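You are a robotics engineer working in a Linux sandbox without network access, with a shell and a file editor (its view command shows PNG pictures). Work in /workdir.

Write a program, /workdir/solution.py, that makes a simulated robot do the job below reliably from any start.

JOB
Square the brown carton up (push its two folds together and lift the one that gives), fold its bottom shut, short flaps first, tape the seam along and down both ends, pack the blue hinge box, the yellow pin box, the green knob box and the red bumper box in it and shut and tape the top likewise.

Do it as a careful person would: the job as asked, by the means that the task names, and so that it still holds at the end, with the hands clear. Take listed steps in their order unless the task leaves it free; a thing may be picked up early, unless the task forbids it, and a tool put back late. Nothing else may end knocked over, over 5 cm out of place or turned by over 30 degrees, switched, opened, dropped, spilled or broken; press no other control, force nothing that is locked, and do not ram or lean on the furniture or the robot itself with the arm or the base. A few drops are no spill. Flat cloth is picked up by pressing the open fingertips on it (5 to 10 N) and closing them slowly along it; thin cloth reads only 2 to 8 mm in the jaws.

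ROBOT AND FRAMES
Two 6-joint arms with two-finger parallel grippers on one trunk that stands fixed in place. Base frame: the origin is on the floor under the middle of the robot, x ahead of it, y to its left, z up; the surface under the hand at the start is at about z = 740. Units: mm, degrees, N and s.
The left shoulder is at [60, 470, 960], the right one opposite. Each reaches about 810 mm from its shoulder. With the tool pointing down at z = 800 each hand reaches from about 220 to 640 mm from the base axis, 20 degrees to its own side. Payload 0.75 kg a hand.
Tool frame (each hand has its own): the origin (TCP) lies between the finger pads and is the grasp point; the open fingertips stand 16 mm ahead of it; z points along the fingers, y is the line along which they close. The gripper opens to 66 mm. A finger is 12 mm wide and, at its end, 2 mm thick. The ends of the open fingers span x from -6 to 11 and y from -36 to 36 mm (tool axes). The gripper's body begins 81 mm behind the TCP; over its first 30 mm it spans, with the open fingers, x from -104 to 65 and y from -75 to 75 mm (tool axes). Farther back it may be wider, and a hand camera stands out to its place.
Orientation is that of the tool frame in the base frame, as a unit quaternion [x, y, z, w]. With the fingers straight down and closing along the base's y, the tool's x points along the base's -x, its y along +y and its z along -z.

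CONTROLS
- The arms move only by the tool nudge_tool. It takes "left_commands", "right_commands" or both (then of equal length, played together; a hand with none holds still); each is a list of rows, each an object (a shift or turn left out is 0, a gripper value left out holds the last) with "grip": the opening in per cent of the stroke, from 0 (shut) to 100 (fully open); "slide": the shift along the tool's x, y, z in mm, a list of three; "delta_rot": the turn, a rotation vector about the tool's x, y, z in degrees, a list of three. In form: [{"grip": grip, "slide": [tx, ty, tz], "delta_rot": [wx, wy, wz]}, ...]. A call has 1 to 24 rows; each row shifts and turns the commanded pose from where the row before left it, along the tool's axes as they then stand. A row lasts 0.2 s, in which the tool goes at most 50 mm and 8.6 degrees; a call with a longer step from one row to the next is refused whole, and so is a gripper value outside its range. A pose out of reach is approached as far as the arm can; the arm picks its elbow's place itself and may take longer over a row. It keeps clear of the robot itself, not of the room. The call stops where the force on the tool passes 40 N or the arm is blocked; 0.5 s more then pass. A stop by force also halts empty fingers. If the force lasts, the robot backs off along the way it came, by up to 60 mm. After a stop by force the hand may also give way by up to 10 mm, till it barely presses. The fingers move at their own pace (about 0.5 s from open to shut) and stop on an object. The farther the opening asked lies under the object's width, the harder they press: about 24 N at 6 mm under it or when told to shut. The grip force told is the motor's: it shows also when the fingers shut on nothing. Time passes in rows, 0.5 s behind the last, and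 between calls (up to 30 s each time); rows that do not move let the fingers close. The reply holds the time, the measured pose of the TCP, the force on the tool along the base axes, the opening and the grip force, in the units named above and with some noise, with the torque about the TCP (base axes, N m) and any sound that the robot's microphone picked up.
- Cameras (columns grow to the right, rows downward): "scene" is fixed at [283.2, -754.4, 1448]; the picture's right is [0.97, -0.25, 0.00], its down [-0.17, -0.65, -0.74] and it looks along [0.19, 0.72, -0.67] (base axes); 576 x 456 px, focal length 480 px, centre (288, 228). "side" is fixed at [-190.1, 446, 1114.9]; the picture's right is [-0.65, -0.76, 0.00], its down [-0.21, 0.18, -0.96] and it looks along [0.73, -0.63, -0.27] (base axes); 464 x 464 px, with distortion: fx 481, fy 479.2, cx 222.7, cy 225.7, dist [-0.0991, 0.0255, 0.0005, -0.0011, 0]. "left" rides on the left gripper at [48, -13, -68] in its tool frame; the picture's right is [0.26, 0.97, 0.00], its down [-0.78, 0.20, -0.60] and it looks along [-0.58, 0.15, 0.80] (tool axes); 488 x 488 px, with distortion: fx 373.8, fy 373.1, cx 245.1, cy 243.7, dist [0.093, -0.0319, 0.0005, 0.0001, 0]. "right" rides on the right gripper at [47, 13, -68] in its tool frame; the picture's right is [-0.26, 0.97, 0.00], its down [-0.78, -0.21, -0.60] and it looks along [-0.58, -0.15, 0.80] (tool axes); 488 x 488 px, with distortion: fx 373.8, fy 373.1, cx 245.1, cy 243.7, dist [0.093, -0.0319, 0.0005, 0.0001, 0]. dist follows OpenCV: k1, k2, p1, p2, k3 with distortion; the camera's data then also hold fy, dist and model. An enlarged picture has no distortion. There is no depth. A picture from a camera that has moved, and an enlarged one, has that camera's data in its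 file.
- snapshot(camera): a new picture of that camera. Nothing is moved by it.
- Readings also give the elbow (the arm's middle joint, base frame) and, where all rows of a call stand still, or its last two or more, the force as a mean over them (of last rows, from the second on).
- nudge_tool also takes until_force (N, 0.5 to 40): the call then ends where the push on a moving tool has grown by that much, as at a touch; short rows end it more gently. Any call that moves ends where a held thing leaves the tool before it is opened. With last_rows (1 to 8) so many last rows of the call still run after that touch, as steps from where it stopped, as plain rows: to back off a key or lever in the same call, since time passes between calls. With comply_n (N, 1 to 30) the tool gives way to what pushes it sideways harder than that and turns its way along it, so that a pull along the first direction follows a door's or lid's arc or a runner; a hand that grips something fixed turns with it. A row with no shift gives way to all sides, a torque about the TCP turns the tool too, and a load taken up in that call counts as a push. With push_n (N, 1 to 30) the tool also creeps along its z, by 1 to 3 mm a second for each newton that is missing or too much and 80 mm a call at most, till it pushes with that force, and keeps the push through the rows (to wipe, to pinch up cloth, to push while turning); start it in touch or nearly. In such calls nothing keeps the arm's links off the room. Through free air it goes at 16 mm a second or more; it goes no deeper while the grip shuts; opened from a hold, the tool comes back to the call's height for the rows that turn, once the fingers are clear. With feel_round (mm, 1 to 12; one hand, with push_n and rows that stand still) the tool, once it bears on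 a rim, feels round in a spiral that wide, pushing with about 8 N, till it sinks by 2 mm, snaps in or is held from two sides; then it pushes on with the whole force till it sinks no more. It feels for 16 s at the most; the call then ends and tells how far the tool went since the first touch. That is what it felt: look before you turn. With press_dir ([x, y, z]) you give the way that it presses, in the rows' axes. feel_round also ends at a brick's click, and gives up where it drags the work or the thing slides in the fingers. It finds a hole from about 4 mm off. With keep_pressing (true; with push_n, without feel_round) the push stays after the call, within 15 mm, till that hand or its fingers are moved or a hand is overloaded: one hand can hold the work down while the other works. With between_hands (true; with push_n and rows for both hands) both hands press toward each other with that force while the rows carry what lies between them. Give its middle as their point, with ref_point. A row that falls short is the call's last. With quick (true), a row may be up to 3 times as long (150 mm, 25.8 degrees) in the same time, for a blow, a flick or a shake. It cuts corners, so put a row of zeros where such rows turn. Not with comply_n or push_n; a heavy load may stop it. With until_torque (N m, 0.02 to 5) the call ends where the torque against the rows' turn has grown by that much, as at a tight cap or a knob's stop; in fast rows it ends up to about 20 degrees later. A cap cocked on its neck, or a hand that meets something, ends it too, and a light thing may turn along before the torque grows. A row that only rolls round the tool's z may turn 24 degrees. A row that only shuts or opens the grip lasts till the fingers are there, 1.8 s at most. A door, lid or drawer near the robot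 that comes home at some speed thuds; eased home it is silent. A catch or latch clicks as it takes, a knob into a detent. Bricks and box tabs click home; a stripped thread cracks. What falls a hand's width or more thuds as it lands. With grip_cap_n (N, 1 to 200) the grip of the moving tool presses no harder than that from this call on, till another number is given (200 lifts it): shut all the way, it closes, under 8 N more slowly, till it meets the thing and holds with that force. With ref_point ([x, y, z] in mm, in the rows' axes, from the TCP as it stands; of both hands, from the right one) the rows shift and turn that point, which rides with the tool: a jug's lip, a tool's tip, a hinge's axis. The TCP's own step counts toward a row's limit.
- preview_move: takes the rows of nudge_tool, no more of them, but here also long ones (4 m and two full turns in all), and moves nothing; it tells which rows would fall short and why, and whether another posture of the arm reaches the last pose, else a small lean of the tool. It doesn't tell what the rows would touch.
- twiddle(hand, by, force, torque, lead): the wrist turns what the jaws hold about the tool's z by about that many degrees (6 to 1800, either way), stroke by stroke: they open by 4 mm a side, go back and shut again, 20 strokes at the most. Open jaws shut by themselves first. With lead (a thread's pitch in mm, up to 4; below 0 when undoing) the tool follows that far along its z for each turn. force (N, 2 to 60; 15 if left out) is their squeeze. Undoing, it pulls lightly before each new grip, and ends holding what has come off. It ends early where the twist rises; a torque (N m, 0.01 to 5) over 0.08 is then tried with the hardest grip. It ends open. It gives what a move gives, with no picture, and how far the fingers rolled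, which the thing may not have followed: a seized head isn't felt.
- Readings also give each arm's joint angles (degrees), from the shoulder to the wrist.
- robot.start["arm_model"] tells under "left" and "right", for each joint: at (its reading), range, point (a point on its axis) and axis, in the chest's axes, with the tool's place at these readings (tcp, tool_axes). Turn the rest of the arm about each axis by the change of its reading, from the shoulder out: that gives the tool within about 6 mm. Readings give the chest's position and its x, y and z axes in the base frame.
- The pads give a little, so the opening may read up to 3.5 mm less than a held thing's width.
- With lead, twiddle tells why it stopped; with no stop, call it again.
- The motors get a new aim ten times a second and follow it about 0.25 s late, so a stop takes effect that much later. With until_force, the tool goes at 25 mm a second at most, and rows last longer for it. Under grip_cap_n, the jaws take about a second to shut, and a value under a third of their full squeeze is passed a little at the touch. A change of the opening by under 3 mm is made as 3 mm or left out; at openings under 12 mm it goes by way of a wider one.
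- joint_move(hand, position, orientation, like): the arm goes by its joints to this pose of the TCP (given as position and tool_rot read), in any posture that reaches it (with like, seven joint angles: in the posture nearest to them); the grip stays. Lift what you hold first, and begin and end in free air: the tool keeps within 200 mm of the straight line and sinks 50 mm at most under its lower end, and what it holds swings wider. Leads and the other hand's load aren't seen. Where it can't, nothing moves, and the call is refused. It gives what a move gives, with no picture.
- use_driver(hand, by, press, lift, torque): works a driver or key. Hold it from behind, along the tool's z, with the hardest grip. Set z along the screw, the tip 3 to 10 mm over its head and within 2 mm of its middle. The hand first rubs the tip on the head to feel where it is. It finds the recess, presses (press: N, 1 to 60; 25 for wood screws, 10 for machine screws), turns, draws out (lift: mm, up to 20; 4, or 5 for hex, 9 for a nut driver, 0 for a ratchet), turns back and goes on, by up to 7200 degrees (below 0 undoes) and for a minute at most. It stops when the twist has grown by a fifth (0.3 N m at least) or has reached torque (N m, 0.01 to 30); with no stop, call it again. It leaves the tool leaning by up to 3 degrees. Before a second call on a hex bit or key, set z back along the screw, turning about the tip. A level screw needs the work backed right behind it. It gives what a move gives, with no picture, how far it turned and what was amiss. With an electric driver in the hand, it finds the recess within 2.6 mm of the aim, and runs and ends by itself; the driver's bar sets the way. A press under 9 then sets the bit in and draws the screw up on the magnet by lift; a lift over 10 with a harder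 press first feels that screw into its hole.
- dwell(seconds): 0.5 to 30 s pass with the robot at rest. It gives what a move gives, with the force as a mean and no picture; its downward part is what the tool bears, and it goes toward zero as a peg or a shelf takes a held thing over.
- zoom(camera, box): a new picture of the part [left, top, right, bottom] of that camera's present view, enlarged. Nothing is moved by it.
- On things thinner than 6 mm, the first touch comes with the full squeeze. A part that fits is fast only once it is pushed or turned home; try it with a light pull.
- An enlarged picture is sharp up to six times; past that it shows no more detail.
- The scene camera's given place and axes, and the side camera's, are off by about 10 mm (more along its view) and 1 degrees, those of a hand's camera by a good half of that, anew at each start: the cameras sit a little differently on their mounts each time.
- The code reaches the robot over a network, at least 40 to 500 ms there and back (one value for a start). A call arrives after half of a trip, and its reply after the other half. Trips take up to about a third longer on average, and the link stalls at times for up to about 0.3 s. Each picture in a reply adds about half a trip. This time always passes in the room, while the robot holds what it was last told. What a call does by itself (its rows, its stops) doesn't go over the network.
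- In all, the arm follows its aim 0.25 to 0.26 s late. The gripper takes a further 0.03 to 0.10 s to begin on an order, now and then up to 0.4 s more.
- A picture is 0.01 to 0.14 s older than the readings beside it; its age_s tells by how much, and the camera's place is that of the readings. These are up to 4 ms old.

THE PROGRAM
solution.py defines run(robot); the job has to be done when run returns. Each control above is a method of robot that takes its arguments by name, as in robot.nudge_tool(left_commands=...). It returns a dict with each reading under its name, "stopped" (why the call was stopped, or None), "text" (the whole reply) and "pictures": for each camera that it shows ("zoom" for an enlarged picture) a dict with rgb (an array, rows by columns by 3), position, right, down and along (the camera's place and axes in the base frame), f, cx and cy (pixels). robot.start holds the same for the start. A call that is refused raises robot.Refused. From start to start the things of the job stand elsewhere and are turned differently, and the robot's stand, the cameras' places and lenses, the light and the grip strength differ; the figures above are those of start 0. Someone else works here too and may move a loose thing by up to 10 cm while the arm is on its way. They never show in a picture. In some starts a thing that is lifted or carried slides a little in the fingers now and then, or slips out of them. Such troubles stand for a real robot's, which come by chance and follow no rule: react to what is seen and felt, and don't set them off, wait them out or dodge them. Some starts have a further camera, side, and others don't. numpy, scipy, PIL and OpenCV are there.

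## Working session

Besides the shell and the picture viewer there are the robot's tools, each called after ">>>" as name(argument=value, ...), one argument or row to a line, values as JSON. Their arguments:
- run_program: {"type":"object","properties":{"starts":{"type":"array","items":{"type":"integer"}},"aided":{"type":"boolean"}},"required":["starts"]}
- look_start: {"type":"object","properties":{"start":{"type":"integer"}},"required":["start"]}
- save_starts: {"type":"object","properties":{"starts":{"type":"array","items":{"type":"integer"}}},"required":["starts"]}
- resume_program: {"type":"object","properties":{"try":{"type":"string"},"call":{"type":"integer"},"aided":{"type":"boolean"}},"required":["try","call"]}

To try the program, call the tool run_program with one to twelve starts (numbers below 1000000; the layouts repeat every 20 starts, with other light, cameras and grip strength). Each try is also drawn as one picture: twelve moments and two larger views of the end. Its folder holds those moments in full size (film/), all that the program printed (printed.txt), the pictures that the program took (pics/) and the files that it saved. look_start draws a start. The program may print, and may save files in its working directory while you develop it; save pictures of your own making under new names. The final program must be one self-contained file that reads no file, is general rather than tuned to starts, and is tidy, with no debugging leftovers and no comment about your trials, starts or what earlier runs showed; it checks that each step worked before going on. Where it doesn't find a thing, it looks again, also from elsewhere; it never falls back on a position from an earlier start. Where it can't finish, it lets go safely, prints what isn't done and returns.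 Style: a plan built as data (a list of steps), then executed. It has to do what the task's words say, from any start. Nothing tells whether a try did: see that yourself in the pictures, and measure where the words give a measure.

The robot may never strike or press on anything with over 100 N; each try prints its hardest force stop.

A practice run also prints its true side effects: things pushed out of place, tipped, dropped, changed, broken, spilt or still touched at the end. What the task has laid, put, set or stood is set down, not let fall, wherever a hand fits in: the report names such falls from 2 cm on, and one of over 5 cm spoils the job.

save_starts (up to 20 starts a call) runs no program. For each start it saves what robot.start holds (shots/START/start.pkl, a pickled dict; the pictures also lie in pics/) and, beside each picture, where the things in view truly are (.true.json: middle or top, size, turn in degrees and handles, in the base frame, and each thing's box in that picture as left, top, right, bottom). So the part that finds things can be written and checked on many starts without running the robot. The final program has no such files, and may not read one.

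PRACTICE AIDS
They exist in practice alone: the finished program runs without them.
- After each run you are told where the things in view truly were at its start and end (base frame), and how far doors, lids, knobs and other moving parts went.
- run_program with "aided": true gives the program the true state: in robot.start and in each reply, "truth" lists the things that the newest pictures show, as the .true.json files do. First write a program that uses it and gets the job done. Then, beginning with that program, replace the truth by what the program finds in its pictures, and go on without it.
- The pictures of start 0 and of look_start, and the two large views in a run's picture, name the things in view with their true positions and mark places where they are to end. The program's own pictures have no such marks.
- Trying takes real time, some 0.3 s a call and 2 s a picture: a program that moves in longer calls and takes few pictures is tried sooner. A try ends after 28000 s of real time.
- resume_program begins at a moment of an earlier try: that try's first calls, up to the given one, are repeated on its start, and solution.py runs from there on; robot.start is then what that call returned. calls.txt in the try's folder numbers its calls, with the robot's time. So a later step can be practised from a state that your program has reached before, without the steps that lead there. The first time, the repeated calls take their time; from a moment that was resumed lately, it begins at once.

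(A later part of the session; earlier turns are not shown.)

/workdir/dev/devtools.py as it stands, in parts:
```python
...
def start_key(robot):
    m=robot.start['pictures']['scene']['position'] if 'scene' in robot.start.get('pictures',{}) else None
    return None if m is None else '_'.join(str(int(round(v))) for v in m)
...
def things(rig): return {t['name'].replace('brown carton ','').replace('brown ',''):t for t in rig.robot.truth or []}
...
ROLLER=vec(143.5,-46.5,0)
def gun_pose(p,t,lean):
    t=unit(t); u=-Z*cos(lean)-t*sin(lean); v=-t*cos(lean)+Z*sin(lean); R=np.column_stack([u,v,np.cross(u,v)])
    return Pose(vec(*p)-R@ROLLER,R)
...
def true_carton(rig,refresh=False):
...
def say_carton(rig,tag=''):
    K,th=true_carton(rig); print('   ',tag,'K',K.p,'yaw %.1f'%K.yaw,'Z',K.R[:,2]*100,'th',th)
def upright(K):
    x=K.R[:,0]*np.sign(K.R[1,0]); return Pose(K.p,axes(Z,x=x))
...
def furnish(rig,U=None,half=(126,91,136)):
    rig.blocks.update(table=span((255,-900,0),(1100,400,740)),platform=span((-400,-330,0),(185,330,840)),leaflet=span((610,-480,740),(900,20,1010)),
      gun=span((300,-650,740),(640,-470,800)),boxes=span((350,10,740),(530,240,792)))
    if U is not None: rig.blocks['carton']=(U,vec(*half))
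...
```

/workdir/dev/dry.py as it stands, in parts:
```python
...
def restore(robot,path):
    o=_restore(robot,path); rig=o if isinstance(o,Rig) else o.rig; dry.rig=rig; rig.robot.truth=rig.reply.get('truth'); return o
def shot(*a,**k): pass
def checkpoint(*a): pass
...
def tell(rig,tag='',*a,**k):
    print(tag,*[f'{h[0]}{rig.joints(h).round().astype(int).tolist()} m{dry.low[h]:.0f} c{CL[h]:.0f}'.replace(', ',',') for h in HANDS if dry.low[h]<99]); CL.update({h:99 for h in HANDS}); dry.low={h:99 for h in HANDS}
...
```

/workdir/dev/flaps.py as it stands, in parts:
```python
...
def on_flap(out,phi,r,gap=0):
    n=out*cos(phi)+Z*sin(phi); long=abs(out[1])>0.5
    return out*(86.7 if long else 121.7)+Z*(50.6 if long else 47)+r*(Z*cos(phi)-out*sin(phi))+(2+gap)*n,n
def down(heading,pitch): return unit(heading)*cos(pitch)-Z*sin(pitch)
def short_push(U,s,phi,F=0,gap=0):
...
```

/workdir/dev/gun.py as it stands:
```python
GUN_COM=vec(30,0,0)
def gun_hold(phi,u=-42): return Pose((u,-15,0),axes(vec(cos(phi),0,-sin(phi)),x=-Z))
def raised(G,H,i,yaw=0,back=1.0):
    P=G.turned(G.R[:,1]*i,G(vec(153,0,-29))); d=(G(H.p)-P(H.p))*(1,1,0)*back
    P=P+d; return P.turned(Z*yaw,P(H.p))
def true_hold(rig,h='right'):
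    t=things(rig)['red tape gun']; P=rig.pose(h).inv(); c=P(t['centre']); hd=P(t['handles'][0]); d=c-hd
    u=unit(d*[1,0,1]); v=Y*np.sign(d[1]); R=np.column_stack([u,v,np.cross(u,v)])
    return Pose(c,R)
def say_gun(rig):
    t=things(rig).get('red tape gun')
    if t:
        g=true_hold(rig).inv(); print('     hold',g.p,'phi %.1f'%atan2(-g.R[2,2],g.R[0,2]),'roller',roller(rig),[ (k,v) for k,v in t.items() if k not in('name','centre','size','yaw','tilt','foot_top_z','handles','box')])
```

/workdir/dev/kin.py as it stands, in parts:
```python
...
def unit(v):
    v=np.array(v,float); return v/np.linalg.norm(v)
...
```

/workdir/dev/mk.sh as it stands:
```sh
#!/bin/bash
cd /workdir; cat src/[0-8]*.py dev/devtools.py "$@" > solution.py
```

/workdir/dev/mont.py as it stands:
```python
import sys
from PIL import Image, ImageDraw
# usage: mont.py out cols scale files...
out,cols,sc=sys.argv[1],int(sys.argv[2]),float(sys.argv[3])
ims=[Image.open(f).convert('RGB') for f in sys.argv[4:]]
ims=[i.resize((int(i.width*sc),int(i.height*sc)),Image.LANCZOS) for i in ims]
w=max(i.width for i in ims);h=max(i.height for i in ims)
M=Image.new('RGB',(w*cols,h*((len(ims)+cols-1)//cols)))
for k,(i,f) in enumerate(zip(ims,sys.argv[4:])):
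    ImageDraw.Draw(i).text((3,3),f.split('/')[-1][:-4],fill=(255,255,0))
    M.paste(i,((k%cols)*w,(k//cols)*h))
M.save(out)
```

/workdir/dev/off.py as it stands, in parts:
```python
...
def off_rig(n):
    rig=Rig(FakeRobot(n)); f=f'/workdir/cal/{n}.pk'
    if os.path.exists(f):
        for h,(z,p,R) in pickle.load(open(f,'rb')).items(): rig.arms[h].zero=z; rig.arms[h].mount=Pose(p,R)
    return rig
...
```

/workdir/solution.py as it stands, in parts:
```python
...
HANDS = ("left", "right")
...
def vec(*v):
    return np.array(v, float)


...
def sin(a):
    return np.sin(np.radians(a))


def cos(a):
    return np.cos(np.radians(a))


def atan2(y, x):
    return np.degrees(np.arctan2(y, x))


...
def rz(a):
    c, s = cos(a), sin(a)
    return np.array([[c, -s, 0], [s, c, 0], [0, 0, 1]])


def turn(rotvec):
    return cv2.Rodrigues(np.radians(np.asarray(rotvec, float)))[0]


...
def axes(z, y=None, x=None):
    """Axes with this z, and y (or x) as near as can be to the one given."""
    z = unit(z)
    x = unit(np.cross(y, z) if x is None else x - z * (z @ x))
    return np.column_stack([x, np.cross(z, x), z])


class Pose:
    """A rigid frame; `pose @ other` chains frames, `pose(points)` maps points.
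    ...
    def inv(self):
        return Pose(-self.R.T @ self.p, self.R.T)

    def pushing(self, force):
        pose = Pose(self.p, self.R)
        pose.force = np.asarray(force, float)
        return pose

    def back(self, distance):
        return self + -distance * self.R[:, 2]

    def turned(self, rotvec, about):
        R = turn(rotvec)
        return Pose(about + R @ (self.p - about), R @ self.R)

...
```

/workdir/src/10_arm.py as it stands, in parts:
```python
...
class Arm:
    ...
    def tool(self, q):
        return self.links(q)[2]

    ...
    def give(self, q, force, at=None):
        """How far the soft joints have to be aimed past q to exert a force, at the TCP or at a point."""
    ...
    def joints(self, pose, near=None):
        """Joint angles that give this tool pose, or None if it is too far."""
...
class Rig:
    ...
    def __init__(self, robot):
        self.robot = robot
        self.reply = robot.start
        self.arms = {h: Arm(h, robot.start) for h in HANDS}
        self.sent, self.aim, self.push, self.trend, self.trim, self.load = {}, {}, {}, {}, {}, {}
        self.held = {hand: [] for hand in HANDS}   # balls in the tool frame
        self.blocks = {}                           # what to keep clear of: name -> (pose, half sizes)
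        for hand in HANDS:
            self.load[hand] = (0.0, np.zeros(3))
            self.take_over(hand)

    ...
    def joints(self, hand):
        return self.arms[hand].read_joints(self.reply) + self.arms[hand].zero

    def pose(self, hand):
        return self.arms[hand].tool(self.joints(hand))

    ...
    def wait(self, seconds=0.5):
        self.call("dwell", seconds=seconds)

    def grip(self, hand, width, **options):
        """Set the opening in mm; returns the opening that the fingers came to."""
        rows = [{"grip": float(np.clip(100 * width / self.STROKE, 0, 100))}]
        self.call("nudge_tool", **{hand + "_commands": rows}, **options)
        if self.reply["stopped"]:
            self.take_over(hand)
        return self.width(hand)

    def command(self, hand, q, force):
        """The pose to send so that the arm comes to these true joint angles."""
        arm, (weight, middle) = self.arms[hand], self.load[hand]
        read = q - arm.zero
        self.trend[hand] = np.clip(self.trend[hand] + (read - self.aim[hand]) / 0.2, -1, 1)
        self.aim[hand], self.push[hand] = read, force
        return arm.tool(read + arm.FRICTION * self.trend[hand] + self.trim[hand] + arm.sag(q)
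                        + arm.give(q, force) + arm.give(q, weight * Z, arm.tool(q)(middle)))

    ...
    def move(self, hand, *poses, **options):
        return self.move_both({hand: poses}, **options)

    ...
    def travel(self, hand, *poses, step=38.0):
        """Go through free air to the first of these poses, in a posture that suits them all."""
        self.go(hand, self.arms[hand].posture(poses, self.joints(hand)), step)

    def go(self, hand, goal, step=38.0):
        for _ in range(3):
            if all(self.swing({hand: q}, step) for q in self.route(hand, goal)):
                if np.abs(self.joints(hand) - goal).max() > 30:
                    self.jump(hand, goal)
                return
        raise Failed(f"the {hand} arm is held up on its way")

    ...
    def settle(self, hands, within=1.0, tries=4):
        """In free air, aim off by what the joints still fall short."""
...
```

```bash
cd /workdir && ls pics tmp runs | head -120; cat dev/off.py; cat shots/17/pics/*scene*.true.json | python3 -c "
import json,sys
d=json.load(sys.stdin)
for t in (d if isinstance(d,list) else d.get('things',d)): print(t)"
```

```text
pics:

runs:
002_start6
003_start6
004_start17
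005_start17
006_start17
006_start5
007_start17
008_start17
009_start17
010_start17
011_start17
012_start17
013_start17
014_start17
015_start17
016_start17
017_start17
017_start37
018_start17
019_start17
020_start17
021_start17
022_start17
023_start17
024_start17
025_start17
026_start17
027_start17
028_start17
029_start17
030_start17
031_start17
032_start17
033_start17
034_start17
035_start17
036_start17
037_start17

tmp:
a.png
b.png
dry_start17
leaf.png
leafz1.png
leafz2.png
m_scene0.png
m_scene1.png
import glob,sys
for f in sorted(glob.glob('/workdir/src/[0-8]*.py'))+['/workdir/dev/devtools.py']: exec(compile(open(f).read(),f,'exec'))
class FakeRobot:
    Refused=Exception
    def __init__(s,n): s.start=pickle.load(open(f'/workdir/shots/{n%20}/start.pkl','rb'))
def off_rig(n):
    rig=Rig(FakeRobot(n)); f=f'/workdir/cal/{n}.pk'
    if os.path.exists(f):
        for h,(z,p,R) in pickle.load(open(f,'rb')).items(): rig.arms[h].zero=z; rig.arms[h].mount=Pose(p,R)
    return rig
def ortho(v,z,x0,x1,y0,y1,res=1.0,grid=50,F=None):
    xs=np.arange(x1,x0,-res); ys=np.arange(y1,y0,-res)
    P=np.stack([*np.meshgrid(xs,ys,indexing='ij'),np.full((len(xs),len(ys)),z)],-1)
    u=v.pixels(P if F is None else F(P)).astype(np.float32); im=cv2.remap(v.rgb,u[...,0],u[...,1],cv2.INTER_CUBIC)
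    if grid:
        for x in range(-(-x0//grid)*grid,x1,grid):
            r=int((x1-x)/res); im[min(r,len(xs)-1),::3]=(0,255,255); cv2.putText(im,str(x),(0,r),0,.35,(255,255,255))
        for y in range(-(-y0//grid)*grid,y1,grid):
            c=int((y1-y)/res); im[::3,min(c,len(ys)-1)]=(0,255,255); cv2.putText(im,str(y),(c,10),0,.35,(255,255,255))
    return im
def show(ims,cols=None,name='a'):
    cols=cols or len(ims); h=max(i.shape[0] for i in ims); w=max(i.shape[1] for i in ims)
    M=np.zeros((h*(-(-len(ims)//cols)),w*cols,3),np.uint8)
    for k,i in enumerate(ims): M[k//cols*h:k//cols*h+i.shape[0],k%cols*w:k%cols*w+i.shape[1]]=i
    Image.fromarray(M).save(f'/workdir/tmp/{name}.png')
{'name': 'brown carton', 'centre': [440.0, -150.0, 742.0], 'size': [240.0, 101.0, 4.0], 'yaw': -90.0, 'tilt': 0, 'foot_top_z': [740.0, 743.0], 'box': [211, 239, 337, 298]}
{'name': 'blue hinge box', 'centre': [395.0, 180.0, 769.0], 'size': [95.0, 50.0, 40.0], 'yaw': -90.0, 'tilt': 0, 'foot_top_z': [749.0, 789.0], 'box': [82, 325, 172, 408]}
{'name': 'brown carton inside', 'top': [395.0, -150.0, 828.0], 'size': [228.0, 158.0], 'yaw': -90.0}
{'name': 'yellow pin box', 'centre': [395.0, 65.0, 764.0], 'size': [70.0, 45.0, 30.0], 'yaw': -90.0, 'tilt': 0, 'foot_top_z': [749.0, 779.0], 'box': [169, 291, 230, 349]}
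{'name': 'green knob box', 'centre': [485.0, 180.0, 769.0], 'size': [80.0, 45.0, 40.0], 'yaw': -90.0, 'tilt': 0, 'foot_top_z': [749.0, 789.0], 'box': [53, 293, 128, 361]}
{'name': 'red bumper box', 'centre': [485.0, 65.0, 761.0], 'size': [70.0, 45.0, 25.0], 'yaw': -90.0, 'tilt': 0, 'foot_top_z': [749.0, 774.0], 'box': [132, 262, 191, 313]}
{'name': 'spares board', 'centre': [440.0, 125.0, 744.0], 'size': [230.0, 170.0, 9.0], 'yaw': -90.0, 'tilt': 0, 'foot_top_z': [740.0, 749.0], 'box': [41, 262, 250, 426]}
{'name': 'brown carton left bottom flap', 'centre': [350.0, -115.0, 749.0], 'handles': [[315.0, -142.0, 750.0]], 'moves': 'turns', 'axis': [0.0, -1.0, 0.03], 'pivot': [393.0, -115.0, 749.0], 'now': 0.0, 'shut_open': [90.0, 0.0], 'box': [255, 239, 372, 326]}
{'name': 'brown carton front bottom flap', 'centre': [346.0, -150.0, 742.0], 'handles': [[311.0, -111.0, 742.0]], 'moves': 'turns', 'axis': [0.0, 1.0, 0.0], 'pivot': [389.0, -150.0, 742.0], 'now': 0.0, 'shut_open': [90.0, 0.0], 'box': [257, 241, 402, 329]}
{'name': 'brown carton left wall', 'centre': [440.0, -115.0, 749.0], 'moves': 'turns', 'axis': [-1.0, 0.0, 0.0], 'pivot': [440.0, -200.0, 750.0], 'now': 2.0, 'shut_open': [90.0, 0.0], 'box': [213, 212, 332, 295]}
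{'name': 'brown carton back bottom flap', 'centre': [346.0, -320.0, 752.0], 'handles': [[312.0, -359.0, 752.0]], 'moves': 'turns', 'axis': [0.0, -1.0, 0.0], 'pivot': [389.0, -320.0, 752.0], 'now': 0.0, 'shut_open': [90.0, 0.0], 'box': [336, 178, 463, 265]}
{'name': 'brown carton back wall', 'centre': [440.0, -320.0, 752.0], 'moves': 'turns', 'axis': [-1.0, 0.0, 0.0], 'pivot': [440.0, -440.0, 750.0], 'now': 178.0, 'shut_open': [90.0, 0.0], 'box': [289, 155, 425, 240]}
{'name': 'brown carton right bottom flap', 'centre': [350.0, -355.0, 745.0], 'handles': [[315.0, -328.0, 744.0]], 'moves': 'turns', 'axis': [0.0, 1.0, -0.03], 'pivot': [393.0, -355.0, 745.0], 'now': -0.0, 'shut_open': [90.0, 0.0]}
{'name': 'brown carton left top flap', 'centre': [530.0, -115.0, 749.0], 'handles': [[565.0, -115.0, 749.0]], 'moves': 'turns', 'axis': [0.0, 1.0, -0.03], 'pivot': [487.0, -115.0, 749.0], 'now': 0.0, 'shut_open': [90.0, 0.0], 'box': [181, 190, 289, 261]}
{'name': 'brown carton front top flap', 'centre': [534.0, -150.0, 742.0], 'handles': [[569.0, -150.0, 742.0]], 'moves': 'turns', 'axis': [0.0, -1.0, 0.0], 'pivot': [491.0, -150.0, 742.0], 'now': 0.0, 'shut_open': [90.0, 0.0], 'box': [180, 191, 289, 262]}
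{'name': 'brown carton right wall', 'centre': [440.0, -355.0, 745.0], 'moves': 'turns', 'axis': [-1.0, 0.0, 0.0], 'pivot': [440.0, -270.0, 743.0], 'now': 2.0, 'shut_open': [90.0, 0.0]}
```

View /workdir/start0/pics/000_scene.png

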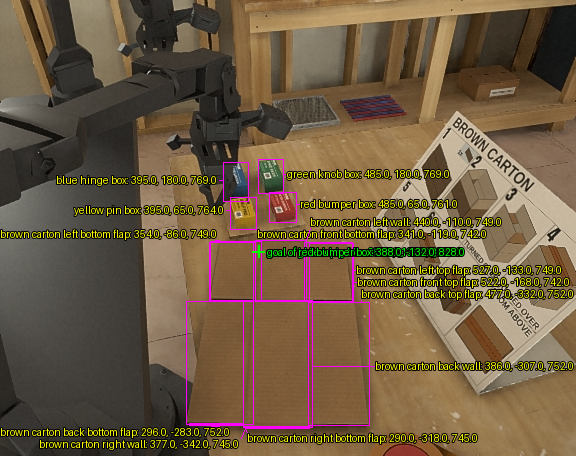

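View /workdir/tmp/leafz1.png

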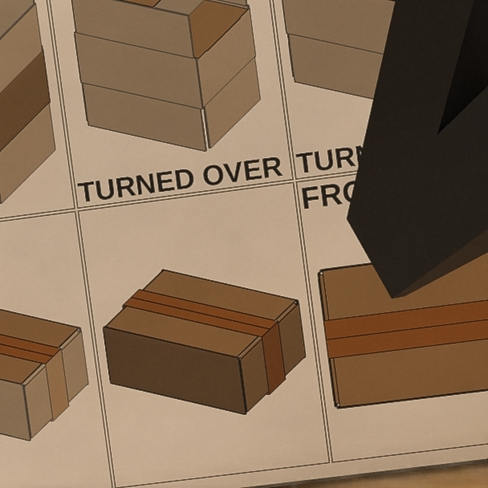

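```bash
cd /workdir && ls runs/021_start17 runs/022_start17 runs/023_start17 runs/024_start17 runs/025_start17 runs/037_start17 runs/037_start17/pics | head -120; cat runs/037_start17/printed.txt
```

```text
runs/021_start17:
a.ck
calls.txt
film
film.png
g0.pkl
g0.png
g1.pkl
g1.png
g2.pkl
g2.png
h0.pkl
h0.png
h1.pkl
h1.png
log.pk
pics
printed.txt
s1.pkl
s1.png
solution.py

runs/022_start17:
a.ck
calls.txt
film
film.png
h0.pkl
h0.png
h1.pkl
h1.png
h2.pkl
h2.png
log.pk
pics
printed.txt
s1.pkl
s1.png
s2.pkl
s2.png
solution.py

runs/023_start17:
a.ck
calls.txt
film
film.png
h2.pkl
h2.png
log.pk
pics
printed.txt
s1.pkl
s1.png
s2.pkl
s2.png
s3.pkl
s3.png
s4.pkl
s4.png
s5.pkl
s5.png
solution.py

runs/024_start17:
calls.txt
film
film.png
log.pk
pics
printed.txt
s0.pkl
s0.png
s1.pkl
s1.png
s2.pkl
s2.png
solution.py
t0.pkl
t0.png
t1.pkl
t1.png
t2.pkl
t2.png

runs/025_start17:
calls.txt
film
film.png
log.pk
pics
printed.txt
solution.py

runs/037_start17:
a.ck
calls.txt
film
film.png
log.pk
pics
printed.txt
s1.pkl
s1.png
solution.py

runs/037_start17/pics:
098_zoom.json
098_zoom.png
#59  L[362,-121,947] e[3,0,5] f[-1,1,-11] w0 R[429,-174,928] e[4,0,5] f[-5,-2,-3] w62 | carton [301,-172,876] y-89.0 t90 bb1 bt1 fb90 ft2 lb90 rb95 rw88
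     K [ 388.  -173.2  876.3] yaw 90.9 Z [   0.    0. -100.] th 88.1
#60  L[362,-121,947] e[3,0,5] f[-1,0,-12] w0 R[425,-173,1071] e[-1,0,3] f[3,2,-4] w66 | carton [298,-172,876] y-89.0 t90 fb90 ft4 lb90 rb90 rw88
#64  L[363,-121,947] e[3,0,5] f[-1,0,-11] w0 R[316,-187,914] e[2,1,2] f[0,-2,-9] w66 | carton [307,-172,876] y-89.0 t90 bt5 fb90 ft-2 lb90 rb90 rw88
     K [ 393.5 -173.5  876.3] yaw 90.8 Z [   0.    0. -100.] th 88.1
#69  L[449,-6,1014] e[-2,1,-2] f[0,0,-1] w66 R[316,-187,914] e[3,1,2] f[1,-2,-7] w66 | carton [307,-172,876] y-89.0 t90 bt6 fb90 ft-2 lb90 rb90 rw88
[55.   0.3 52.6]
#70  L[412,-100,983] e[6,3,-6] f[-10,4,-4] w66 R[316,-187,914] e[3,1,2] f[2,-6,-4] w66 | carton [307,-172,876] y-89.0 t90 bb37 bt1 fb90 ft-2 lb90 rb90 rw88
#71  L[380,-109,942] e[-4,-5,5] f[-1,3,-15] w66 R[317,-186,914] e[4,2,2] f[-8,-11,0] w66 | carton [308,-172,876] y-89.0 t90 bb90 bt2 fb90 ft-2 lb90 rb90 rw88
     K [ 394.8 -172.5  876.3] yaw 91.3 Z [   0.    0. -100.] th 88.3
#73  L[380,-109,942] e[-3,-4,5] f[-1,3,-14] w66 R[272,-187,956] e[1,2,2] f[-9,-9,9] w66 | carton [307,-172,876] y-89.0 t90 bb90 bt1 fb90 ft-2 lb90 rb90 rw88
     K [ 393.8 -172.5  876.3] yaw 91.3 Z [   0.    0. -100.] th 88.3
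CHECKPOINT a 74
```

```bash
cd /workdir && python3 dev/mont.py tmp/a.png 3 1.0 runs/021_start17/g0.png runs/021_start17/g1.png runs/021_start17/g2.png runs/023_start17/s1.png runs/023_start17/s3.png runs/024_start17/t1.png
```

```text
(no output)
```

View /workdir/tmp/a.png

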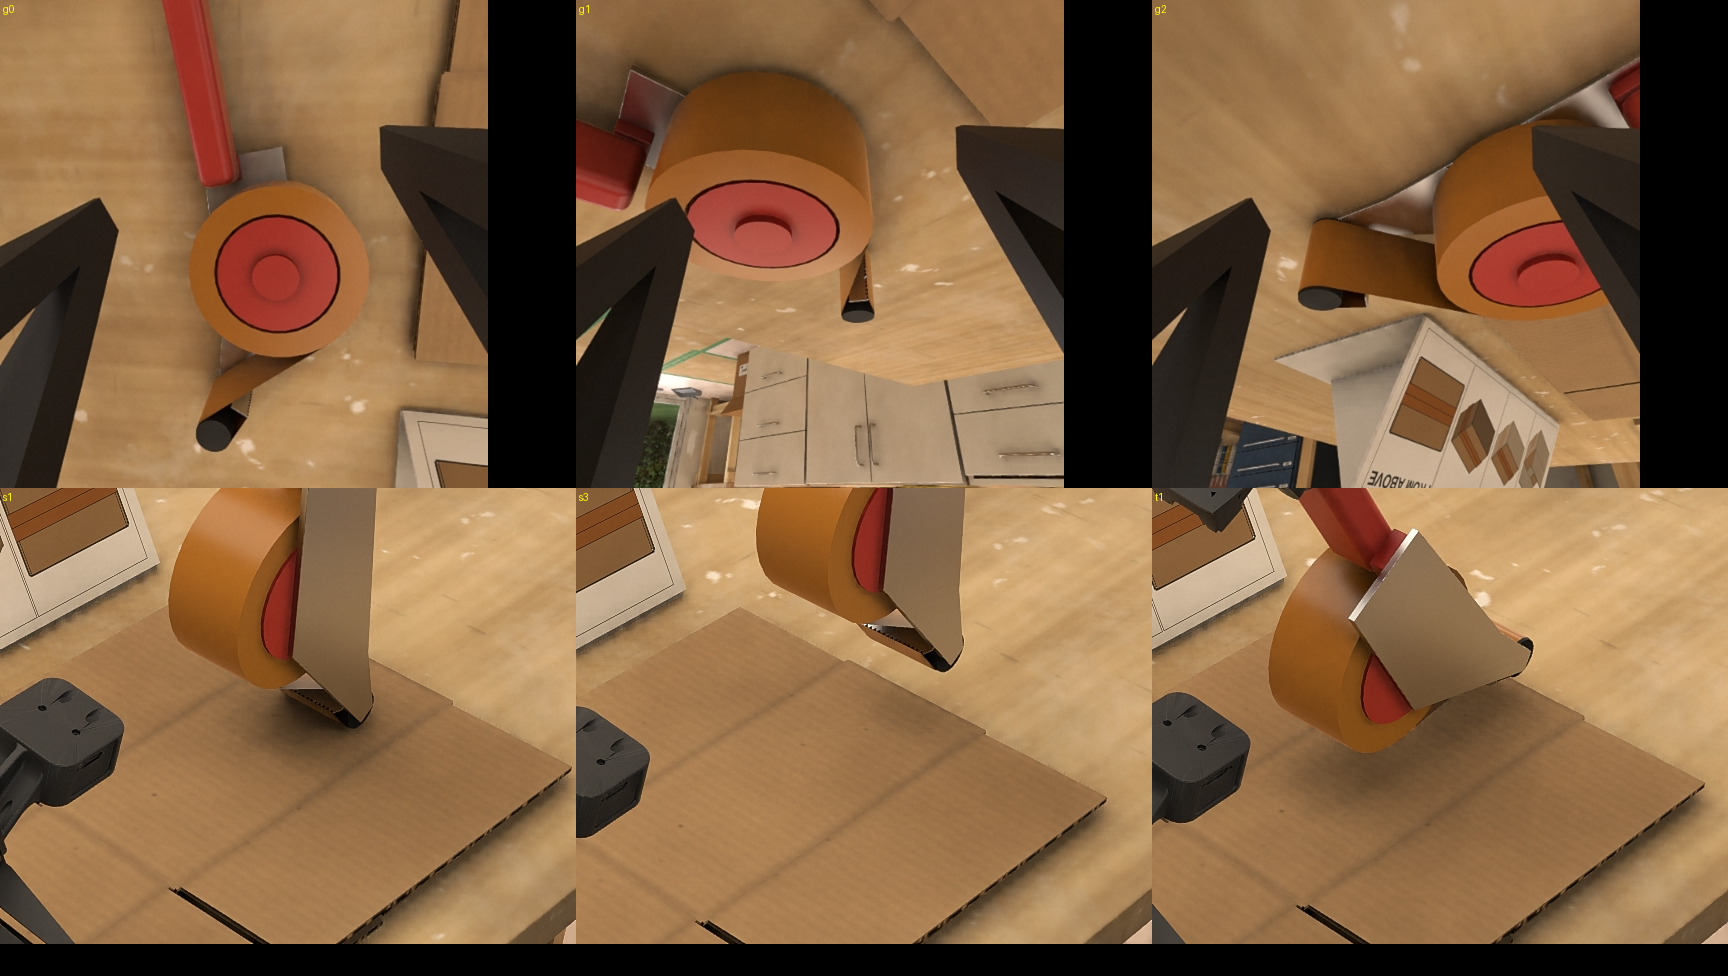

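```bash
cd /workdir && cat dev/flaps.py dev/gun.py > dev/e24.py && cat >> dev/e24.py <<'EOF'
GUN_BALLS=np.array([(36,13.5,0,62),(143.5,-46.5,0,30),(95,-25,0,40),(-100,-15,0,25),(-140,-15,0,25)])
def run(robot):
    rig=restore(robot,'037_start17/a')
    U=upright(true_carton(rig)[0]); furnish(rig,U-Z*42,(126,91,95))
    G=Pose((470,-550,769),rz(10))
    H=gun_hold(70)
    path=[raised(G,H,i,y)+Z*dz for i,y,dz in((0,0,0),(10,0,0),(20,0,0),(30,5,0),(40,10,0),(48,22,0),(55,35,0),(65,60,0),(75,90,40),(85,135,80),(90,170,100))]
    P=[p@H for p in path]
    rig.grip('right',50)
    rig.travel('right',P[0].back(90),*P); rig.move('right',P[0].back(30)); rig.settle(['right']); tell(rig,more=['red tape gun'])
    print(things(rig).get('red tape gun'))
    rig.move('right',P[0],step=10); rig.grip('right',0); rig.wait(); tell(rig); say_gun(rig)
    com=H.inv()(GUN_COM)
    rig.load['right']=(2.0,np.zeros(3))
    rig.move('right',*P[1:5],step=12,swing=4); tell(rig); say_gun(rig)
    rig.move('right',*P[5:8],step=12,swing=5); tell(rig); say_gun(rig)
    rig.load['right']=(3.5,com); del rig.blocks['gun']
    rig.held['right']=[np.c_[H.inv()(GUN_BALLS[:,:3]),GUN_BALLS[:,3]]]
    rig.move('right',*P[8:],step=15,swing=6); tell(rig); say_gun(rig)
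    t=U.R[:,0]
    for lean in (0,55,-40,10):
        rig.move('right',gun_pose(U(vec(-260,0,0)),t,lean)@H); tell(rig); say_gun(rig)
    shot(rig,'right','h0'); shot(rig,'scene','s0')
    checkpoint(rig,'a')
EOF
python3 dev/dry.py dev/e24.py
```

```text
 r[-21,17,128,31,21,-59] m27 c-21
None
 r[-21,23,126,37,17,-65] m48 c-38
 r[-10,24,93,-10,81,-27] m46 c-35
 r[4,20,99,-40,84,-53] m37 c35Traceback (most recent call last):
  File "/workdir/dev/dry.py", line 30, in <module>
    run(dry)
    ~~~^^^^^
  File "dev/e24.py", line 57, in run
  File "/workdir/src/10_arm.py", line 264, in move
    return self.move_both({hand: poses}, **options)
           ~~~~~~~~~~~~~~^^^^^^^^^^^^^^^^^^^^^^^^^^
  File "/workdir/src/10_arm.py", line 261, in move_both
    return self.play(self.tracks(paths, step, swing), **options)
                     ~~~~~~~~~~~^^^^^^^^^^^^^^^^^^^^
  File "/workdir/src/10_arm.py", line 255, in tracks
    raise Failed(f"the {hand} hand cannot reach {goal.p.round()}")
Failed: the right hand cannot reach [ 431. -572. 1035.]
```

```bash
cd /workdir && cat > tmp/g.py <<'EOF'
exec(open('/workdir/dev/off.py').read()); exec(open('/workdir/dev/gun.py').read())
import json
for n in range(20):
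    s=set()
    for f in glob.glob(f'shots/{n}/pics/*.true.json'):
        d=json.load(open(f)); d=d if isinstance(d,list) else d.get('things')
        for t in d:
            if 'gun' in t['name']: s.add((n,tuple(t['centre']),t['yaw']))
    if s: print(*s,end=' ')
print()
rig=off_rig(17); a=rig.arms['right']; print(a.zero)
G=Pose((470,-550,769),rz(10))
for phi in (60,70,80):
  H=gun_hold(phi); q=None; print('phi',phi)
  for i,y,dz in((0,0,0),(20,0,0),(40,10,0),(55,35,0),(65,60,0),(75,90,40),(85,135,80),(90,170,100)):
    P=(raised(G,H,i,y)+Z*dz)@H; q=a.joints(P,q); print('  ',i,y,P.p,q)
EOF
python3 tmp/g.py
```

```text
[ 0.4  0.2 -0.2 -0.   0.9 -5.3]
phi 60
   0 0 [ 431.2 -572.1  769. ] [ -23.6   22.7  132.2   92.1   16.1 -122.2]
   20 0 [ 431.2 -572.1  833.9] [-17.8  14.8 118.1   7.5  38.5 -33.3]
   40 10 [ 431.2 -572.1  887.6] [-12.6  18.1 100.3  -5.7  70.2 -30.3]
   55 35 [ 431.2 -572.1  916.4] [ -5.6  20.2  94.1 -19.2  82.6 -45.3]
   65 60 [ 431.2 -572.1  929. ] [  0.8  16.8 100.4 -33.1  78.8 -57.9]
   75 90 [ 431.2 -572.1  975.9] [  6.1   4.3 113.  -49.3  68.5 -72.4]
   85 135 [ 431.2 -572.1 1016.8] [ -2.  -17.2 133.4 -64.8  29.6 -98. ]
   90 170 [ 431.2 -572.1 1035. ] [ -27.2  -20.4  135.5 -107.7  -24.6  -85.1]
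phi 70
   0 0 [ 431.2 -572.1  769. ] [-20.5  22.6 126.4  37.   16.8 -64.9]
   20 0 [ 431.2 -572.1  833.9] [-15.4  18.9 110.6   0.   50.5 -25.4]
   40 10 [ 431.2 -572.1  887.6] [-10.2  23.7  93.2 -10.1  80.7 -27.1]
   55 35 [ 431.2 -572.1  916.4] [ -2.7  25.   90.  -25.1  90.2 -42.1]
   65 60 [ 431.2 -572.1  929. ] [  4.2  20.5  99.5 -40.4  84.1 -52.6]
   75 90 [ 431.2 -572.1  975.9] [  9.8   6.8 115.6 -59.5  72.  -62.7]
   85 135 [ 431.2 -572.1 1016.8] [  0.4 -16.6 139.6 -95.2  31.9 -67.2]
   90 170 [ 431.2 -572.1 1035. ] [ -29.1  -19.5  141.6  -72.2  -28.7 -120.8]
phi 80
   0 0 [ 431.2 -572.1  769. ] [-17.8  24.4 119.7  10.1  27.4 -36.4]
   20 0 [ 431.2 -572.1  833.9] [-13.3  23.9 102.8  -4.4  62.5 -21. ]
   40 10 [ 431.2 -572.1  887.6] [ -8.3  29.6  86.2 -13.7  91.1 -25.3]
   55 35 [ 431.2 -572.1  916.4] [ -0.3  30.1  86.1 -30.5  97.8 -40.1]
   65 60 [ 431.2 -572.1  929. ] [  6.9  24.7  98.5 -46.9  89.8 -48.3]
   75 90 [ 431.2 -572.1  975.9] [ 12.6  10.2 117.8 -68.4  76.9 -54. ]
   85 135 [ 431.2 -572.1 1016.8] [   2.3  -13.6  144.7 -117.9   41.5  -43.6]
   90 170 [ 431.2 -572.1 1035. ] [ -30.3  -16.   146.6 -229.7   40.6   36.1]
```

```bash
cd /workdir && python3 - <<'EOF'
s=open('dev/e24.py').read()
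s=s.replace("(75,90,40),(85,135,80),(90,170,100)","(72,75,45)")
s=s.replace("""    for lean in (0,55,-40,10):
        rig.move('right',gun_pose(U(vec(-260,0,0)),t,lean)@H); tell(rig); say_gun(rig)""","""    q=rig.arms['right'].joints(gun_pose(U(vec(-230,0,0)),t,0)@H,vec(40,-20,130,-70,50,-90)); print(q)
    print([round(float(np.cross(P_.R@com,-3.5*Z)@P_.R[:,1])) for P_ in map(rig.arms['right'].tool,np.linspace(rig.joints('right'),q,9))])
    rig.go('right',q,20); tell(rig); say_gun(rig)
    for lean in (55,-30,10):
        rig.move('right',gun_pose(U(vec(-230,0,120*(lean==55))),t,lean)@H); tell(rig); say_gun(rig)""")
open('dev/e24.py','w').write(s)
EOF
python3 dev/dry.py dev/e24.py
```

```text
 r[-21,17,128,31,21,-59] m27 c-21
None
 r[-21,23,126,37,17,-65] m48 c-38
 r[-10,24,93,-10,81,-27] m46 c-35
 r[4,20,99,-40,84,-53] m37 c35
 r[8,12,105,-51,83,-61] m43 c1
[ 11.8 -35.1 146.5 -96.3   9.9 -80. ]
[78, 74, 64, 52, 37, 23, 12, 3, 0]
 r[12,-35,147,-96,10,-80] m31 c39
 r[60,-10,119,-84,72,-130] m33 c67
 r[-30,-23,149,-74,-42,-95] m28 c67
 r[27,-32,144,-90,27,-90] m27 c96
```

```bash
cd /workdir && sed -i 's/for lean in (55,-30,10):/for lean in (55,10):/' dev/e24.py && dev/mk.sh dev/e24.py
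```

```text
(no output)
```

>>> resume_program(
  try="037_start17",
  call=74,
  aided=true,
)

```text
start 17: the program ran to its end; ended at 219 s after 22 calls; force stops 0; side effects: spares carton back bottom is still touched; spares carton front bottom is still touched; spares gun is still touched; picture: runs/038_start17/film.png
truly, at the start (base frame, mm): brown carton middle [440.0, -150.0, 742.0], turned -90.0 degrees; blue hinge box middle [395.0, 180.0, 769.0], turned -90.0 degrees; brown carton inside top [395.0, -150.0, 828.0], turned -90.0 degrees; yellow pin box middle [395.0, 65.0, 764.0], turned -90.0 degrees; green knob box middle [485.0, 180.0, 769.0], turned -90.0 degrees; red bumper box middle [485.0, 65.0, 761.0], turned -90.0 degrees; spares board middle [440.0, 125.0, 744.0], turned -90.0 degrees; brown carton left bottom flap middle [350.0, -115.0, 749.0], turned to 0.0 degrees (shut 90.0, open 0.0); brown carton front bottom flap middle [346.0, -150.0, 742.0], turned to 0.0 degrees (shut 90.0, open 0.0); brown carton left wall middle [440.0, -115.0, 749.0], turned to 2.0 degrees (shut 90.0, open 0.0); brown carton back bottom flap middle [346.0, -320.0, 752.0], turned to 0.0 degrees (shut 90.0, open 0.0); brown carton back wall middle [440.0, -320.0, 752.0], turned to 178.0 degrees (shut 90.0, open 0.0); brown carton right bottom flap middle [350.0, -355.0, 745.0], turned to -0.0 degrees (shut 90.0, open 0.0); brown carton left top flap middle [530.0, -115.0, 749.0], turned to 0.0 degrees (shut 90.0, open 0.0); brown carton front top flap middle [534.0, -150.0, 742.0], turned to 0.0 degrees (shut 90.0, open 0.0); brown carton right wall middle [440.0, -355.0, 745.0], turned to 2.0 degrees (shut 90.0, open 0.0)
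truly, at the end (base frame, mm): brown carton middle [307.0, -172.0, 876.0], turned -89.0 degrees; blue hinge box middle [395.0, 180.0, 769.0], turned -90.0 degrees; brown carton inside top [394.0, -170.0, 921.0], turned -89.0 degrees; yellow pin box middle [395.0, 65.0, 764.0], turned -90.0 degrees; green knob box middle [485.0, 180.0, 769.0], turned -90.0 degrees; red bumper box middle [485.0, 65.0, 761.0], turned -90.0 degrees; brown carton left bottom flap middle [391.0, -94.0, 923.0], turned to 90.0 degrees (shut 90.0, open 0.0); brown carton front bottom flap middle [350.0, -171.0, 927.0], turned to 90.3 degrees (shut 90.0, open 0.0); red tape gun middle [404.0, -428.0, 1024.0], turned -76.0 degrees; brown carton back bottom flap middle [438.0, -174.0, 927.0], turned to 90.3 degrees (shut 90.0, open 0.0); brown carton left wall middle [391.0, -51.0, 876.0], turned to 88.3 degrees (shut 90.0, open 0.0); brown carton back wall middle [481.0, -173.0, 876.0], turned to 91.7 degrees (shut 90.0, open 0.0); brown carton right bottom flap middle [397.0, -251.0, 923.0], turned to 90.0 degrees (shut 90.0, open 0.0); brown carton left top flap middle [391.0, -51.0, 787.0], turned to 0.0 degrees (shut 90.0, open 0.0); brown carton front top flap middle [306.0, -172.0, 783.0], turned to -1.8 degrees (shut 90.0, open 0.0); brown carton back top flap middle [480.0, -173.0, 783.0], turned to 1.3 degrees (shut 90.0, open 0.0)
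truly, parts that move: brown carton left bottom flap turns from 90 (shut) to 0 (open) degrees: 0 at the start, 0 to 90.3 on the way, 90 at the end; brown carton front bottom flap turns from 90 (shut) to 0 (open) degrees: 0 at the start, 0 to 90.3 on the way, 90.3 at the end; brown carton left wall turns from 90 (shut) to 0 (open) degrees: 2 at the start, 2 to 88.3 on the way, 88.3 at the end; brown carton back bottom flap turns from 90 (shut) to 0 (open) degrees: 0 at the start, 0 to 90.3 on the way, 90.3 at the end; brown carton back wall turns from 90 (shut) to 0 (open) degrees: 178 at the start, 91.7 to 178 on the way, 91.7 at the end; brown carton right bottom flap turns from 90 (shut) to 0 (open) degrees: -0 at the start, -0 to 95.2 on the way, 90 at the end; brown carton left top flap turns from 90 (shut) to 0 (open) degrees: 0 at the start, 0 to 0 on the way, 0 at the end; brown carton front top flap turns from 90 (shut) to 0 (open) degrees: 0 at the start, -2.5 to 3.5 on the way, -1.8 at the end
#83  L[381,-109,942] e[-2,-4,5] f[0,1,-13] w66 R[420,-573,795] e[-1,1,-2] f[3,0,4] w50 | carton [307,-172,876] y-89.0 t90 | red tape gun [470,-550,769] y10.0 t0 bb90 bt1 fb90 ft-2 lb90 rb90 rw88
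{'name': 'red tape gun', 'centre': [470.0, -550.0, 769.0], 'size': [307.0, 125.0, 58.0], 'yaw': 10.0, 'tilt': 0, 'foot_top_z': [740.0, 798.0], 'handles': [[381.0, -583.0, 769.0]]}
#86  L[382,-109,942] e[-2,-4,5] f[0,1,-13] w66 R[429,-572,769] e[-2,0,0] f[7,-1,-1] w22 | carton [307,-172,876] y-89.0 t90 bb90 bt1 fb90 ft-2 lb90 rb90 rw88
     hold [-44.8 -14.6  -0.2] phi 70.3 roller [ 620.4 -571.1  768.8] []
#87  L[382,-109,942] e[-2,-4,5] f[0,1,-13] w66 R[428,-573,885] e[-3,-1,-2] f[1,1,2] w22 | carton [307,-172,876] y-89.0 t90 bb90 bt1 fb90 ft-2 lb90 rb90 rw88
     hold [-44.3 -14.6  -0.1] phi 70.3 roller [ 574.  -551.7  764.4] []
#88  L[382,-109,942] e[-2,-4,5] f[-1,3,-13] w66 R[430,-571,925] e[-1,1,-4] f[5,-1,-3] w22 | carton [307,-172,876] y-89.0 t90 bb90 bt1 fb90 ft-2 lb90 rb90 rw88
     hold [-43.3 -14.7   1.8] phi 70.3 roller [ 482.8 -507.   755.3] []
#89  L[382,-109,942] e[-2,-4,5] f[-1,3,-13] w66 R[429,-570,976] e[-2,2,-3] f[5,-2,-1] w22 | carton [307,-172,876] y-89.0 t90 bb90 bt1 fb90 ft-2 lb90 rb90 rw88
     hold [-43.1 -15.9   2.2] phi 70.5 roller [ 460.  -514.4  798.1] []
[ 11.8 -35.1 146.5 -96.3   9.9 -80. ]
[80, 76, 67, 54, 39, 25, 12, 4, 0]
#91  L[382,-109,942] e[-2,-4,5] f[-1,3,-12] w66 R[401,-434,1062] e[1,0,0] f[26,4,3] w22 | carton [307,-172,876] y-89.0 t90 bb90 bt1 fb90 ft-2 lb90 rb90 rw88
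     hold [-46.2 -19.8   2.4] phi 67.0 roller [ 412.2 -408.9  872.2] []
#92  L[382,-109,942] e[-2,-4,5] f[-1,3,-12] w66 R[396,-268,1127] e[0,1,-1] f[0,0,5] w22 | carton [307,-172,876] y-89.0 t90 bb90 bt1 fb90 ft-2 lb90 rb90 rw88
     hold [-48.3 -19.1   4. ] phi 67.6 roller [ 410.5 -410.1  996.8] []
#93  L[382,-109,942] e[-2,-4,5] f[-1,3,-12] w66 R[399,-401,1066] e[0,1,1] f[39,6,-1] w22 | carton [307,-172,876] y-89.0 t90 bb90 bt1 fb90 ft-2 lb90 rb90 rw88
     hold [-46.  -19.3   2.7] phi 67.6 roller [ 408.9 -408.5  874.5] []
CHECKPOINT a 96
```

```bash
cd /workdir && python3 dev/mont.py tmp/a.png 2 1.0 runs/038_start17/h0.png runs/038_start17/s0.png
```

```text
(no output)
```

View /workdir/tmp/a.png

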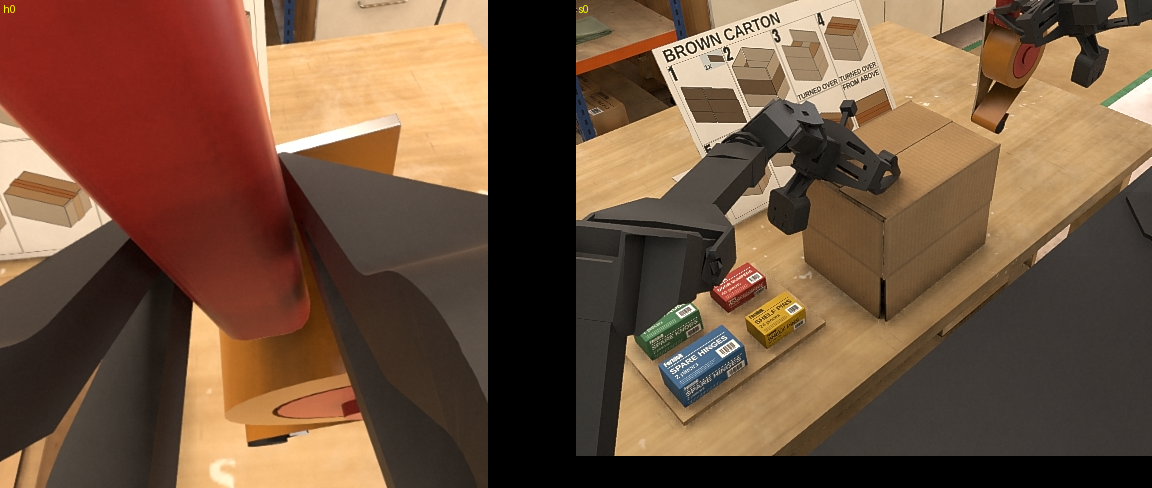

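```bash
cd /workdir && python3 - <<'EOF'
s=open('src/10_arm.py').read()
s=s.replace("""        self.blocks = {} ""","""        self.point = {hand: np.zeros(3) for hand in HANDS}   # where in the tool frame forces act
        self.blocks = {} """)
s=s.replace("""                        + arm.give(q, force) + arm.give(q, weight * Z, arm.tool(q)(middle)))""","""                        + arm.give(q, force, arm.tool(q)(self.point[hand]))
                        + arm.give(q, weight * Z, arm.tool(q)(middle)))""")
open('src/10_arm.py','w').write(s)
s=open('dev/devtools.py').read()
s=s.replace("        return o\n","        if not hasattr(rig,'point'): rig.point={h:np.zeros(3) for h in HANDS}\n        return o\n")
open('dev/devtools.py','w').write(s)
open('dev/gun.py','w').write('''GUN_COM=vec(30,0,0)
GUN_BALLS=np.array([(36,13.5,0,62),(143.5,-46.5,0,30),(95,-25,0,40),(-100,-15,0,25),(-140,-15,0,25)])
def gun_hold(phi,u=-42): return Pose((u,-15,0),axes(vec(cos(phi),0,-sin(phi)),x=-Z))
def raised(G,H,i,yaw=0,back=1.0):
    P=G.turned(G.R[:,1]*i,G(vec(153,0,-29))); d=(G(H.p)-P(H.p))*(1,1,0)*back
    P=P+d; return P.turned(Z*yaw,P(H.p))
LASTHOLD=[gun_hold(70).inv()]
def true_hold(rig,h='right'):
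    t=things(rig).get('red tape gun')
    if t is None or 'dry' in globals(): return LASTHOLD[0]
    P=rig.pose(h).inv(); c=P(t['centre']); d=c-P(t['handles'][0])
    w=unit(np.cross(d,Y)); u=turn(-w*atan2(17,93.4))@unit(d)
    LASTHOLD[0]=Pose(c,np.column_stack([u,np.cross(w,u),w])); return LASTHOLD[0]
def say_gun(rig,U=None):
    if 'dry' in globals(): return
    g=true_hold(rig).inv(); G=rig.pose('right')@g.inv(); s=''
    if U is not None: u=U.R.T@G.R[:,0]; s=f'inU {U.inv()(G(ROLLER))} lean {atan2(-u[0],-u[2]):.1f} side {np.degrees(np.arcsin(u[1])):.1f}'
    print('     hold',g.p,'phi %.1f'%atan2(-g.R[2,2],g.R[0,2]),'twist %.1f'%np.degrees(np.arcsin(g.R[0,1])),s or G(ROLLER),'' if 'red tape gun' in things(rig) else 'STALE')
def roll(rig,U,x,z,lean,F=(0,0)):
    H=true_hold(rig); rig.point['right']=H(ROLLER)
    return (gun_pose(U(vec(x,0,52.4+z)),U.R[:,0],lean)@H.inv()).pushing(U.R@vec(F[0],0,F[1]))
''')
import pickle
print({k:v['position'] for k,v in pickle.load(open('shots/17/start.pkl','rb'))['pictures'].items()})
EOF
cat dev/flaps.py dev/gun.py > dev/e25.py && cat >> dev/e25.py <<'EOF'
def run(robot):
    rig=restore(robot,'038_start17/a')
    U=upright(true_carton(rig)[0]); r=lambda *a:roll(rig,U,*a)
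    say_gun(rig,U)
    rig.move('right',r(-160,-50,5),step=15); tell(rig); say_gun(rig,U)
    rig.move('right',r(-138,-50,5),r(-135.5,-50,5,(3,0)),step=5); rig.wait(1); tell(rig); say_gun(rig,U)
    shot(rig,'side','s0',U(vec(-120,0,40)),130)
    rig.move('right',r(-135.5,-25,5,(3,0)),step=5); tell(rig); say_gun(rig,U)
    rig.move('right',r(-135.5,0,5,(3,0)),step=5); tell(rig); say_gun(rig,U)
    shot(rig,'side','s1',U(vec(-120,0,40)),130)
    rig.move('right',*[r(-123.5-12*cos(a),12*sin(a),5-a/9,(3*cos(a),-6*sin(a))) for a in(30,60,90)],step=5); tell(rig); say_gun(rig,U)
    rig.move('right',r(-70,12,-5,(0,-8)),step=8); tell(rig); say_gun(rig,U); say_carton(rig)
    shot(rig,'side','s2',U(vec(-120,0,40)),130)
    shot(rig,'scene','s3',U(vec(-100,0,40)),130)
    print([k for k in things(rig)])
    checkpoint(rig,'a')
EOF
python3 dev/dry.py dev/e25.py && dev/mk.sh dev/e25.py
```

```text
{'scene': array([-103. ,  375.2, 1425.4]), 'right': array([ 269.4, -146.1, 1129.8]), 'left': array([ 288.8,   98. , 1112.9]), 'side': array([  76.3, -840.5, 1221.3])}
 r[40,-26,140,-88,37,-82] m34 c53
 r[45,-23,138,-87,42,-80] m38 c36
 r[45,-25,134,-81,43,-89] m41 c36
 r[45,-27,130,-75,44,-96] m44 c37
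 r[38,-31,132,-71,34,-95] m46 c39
 r[49,-24,127,-75,44,-86] m46 c20
['carton', 'blue hinge box', 'inside', 'yellow pin box', 'green knob box', 'red bumper box', 'left bottom flap', 'front bottom flap', 'red tape gun', 'back bottom flap', 'left wall', 'back wall', 'right bottom flap', 'left top flap', 'front top flap', 'back top flap']
```

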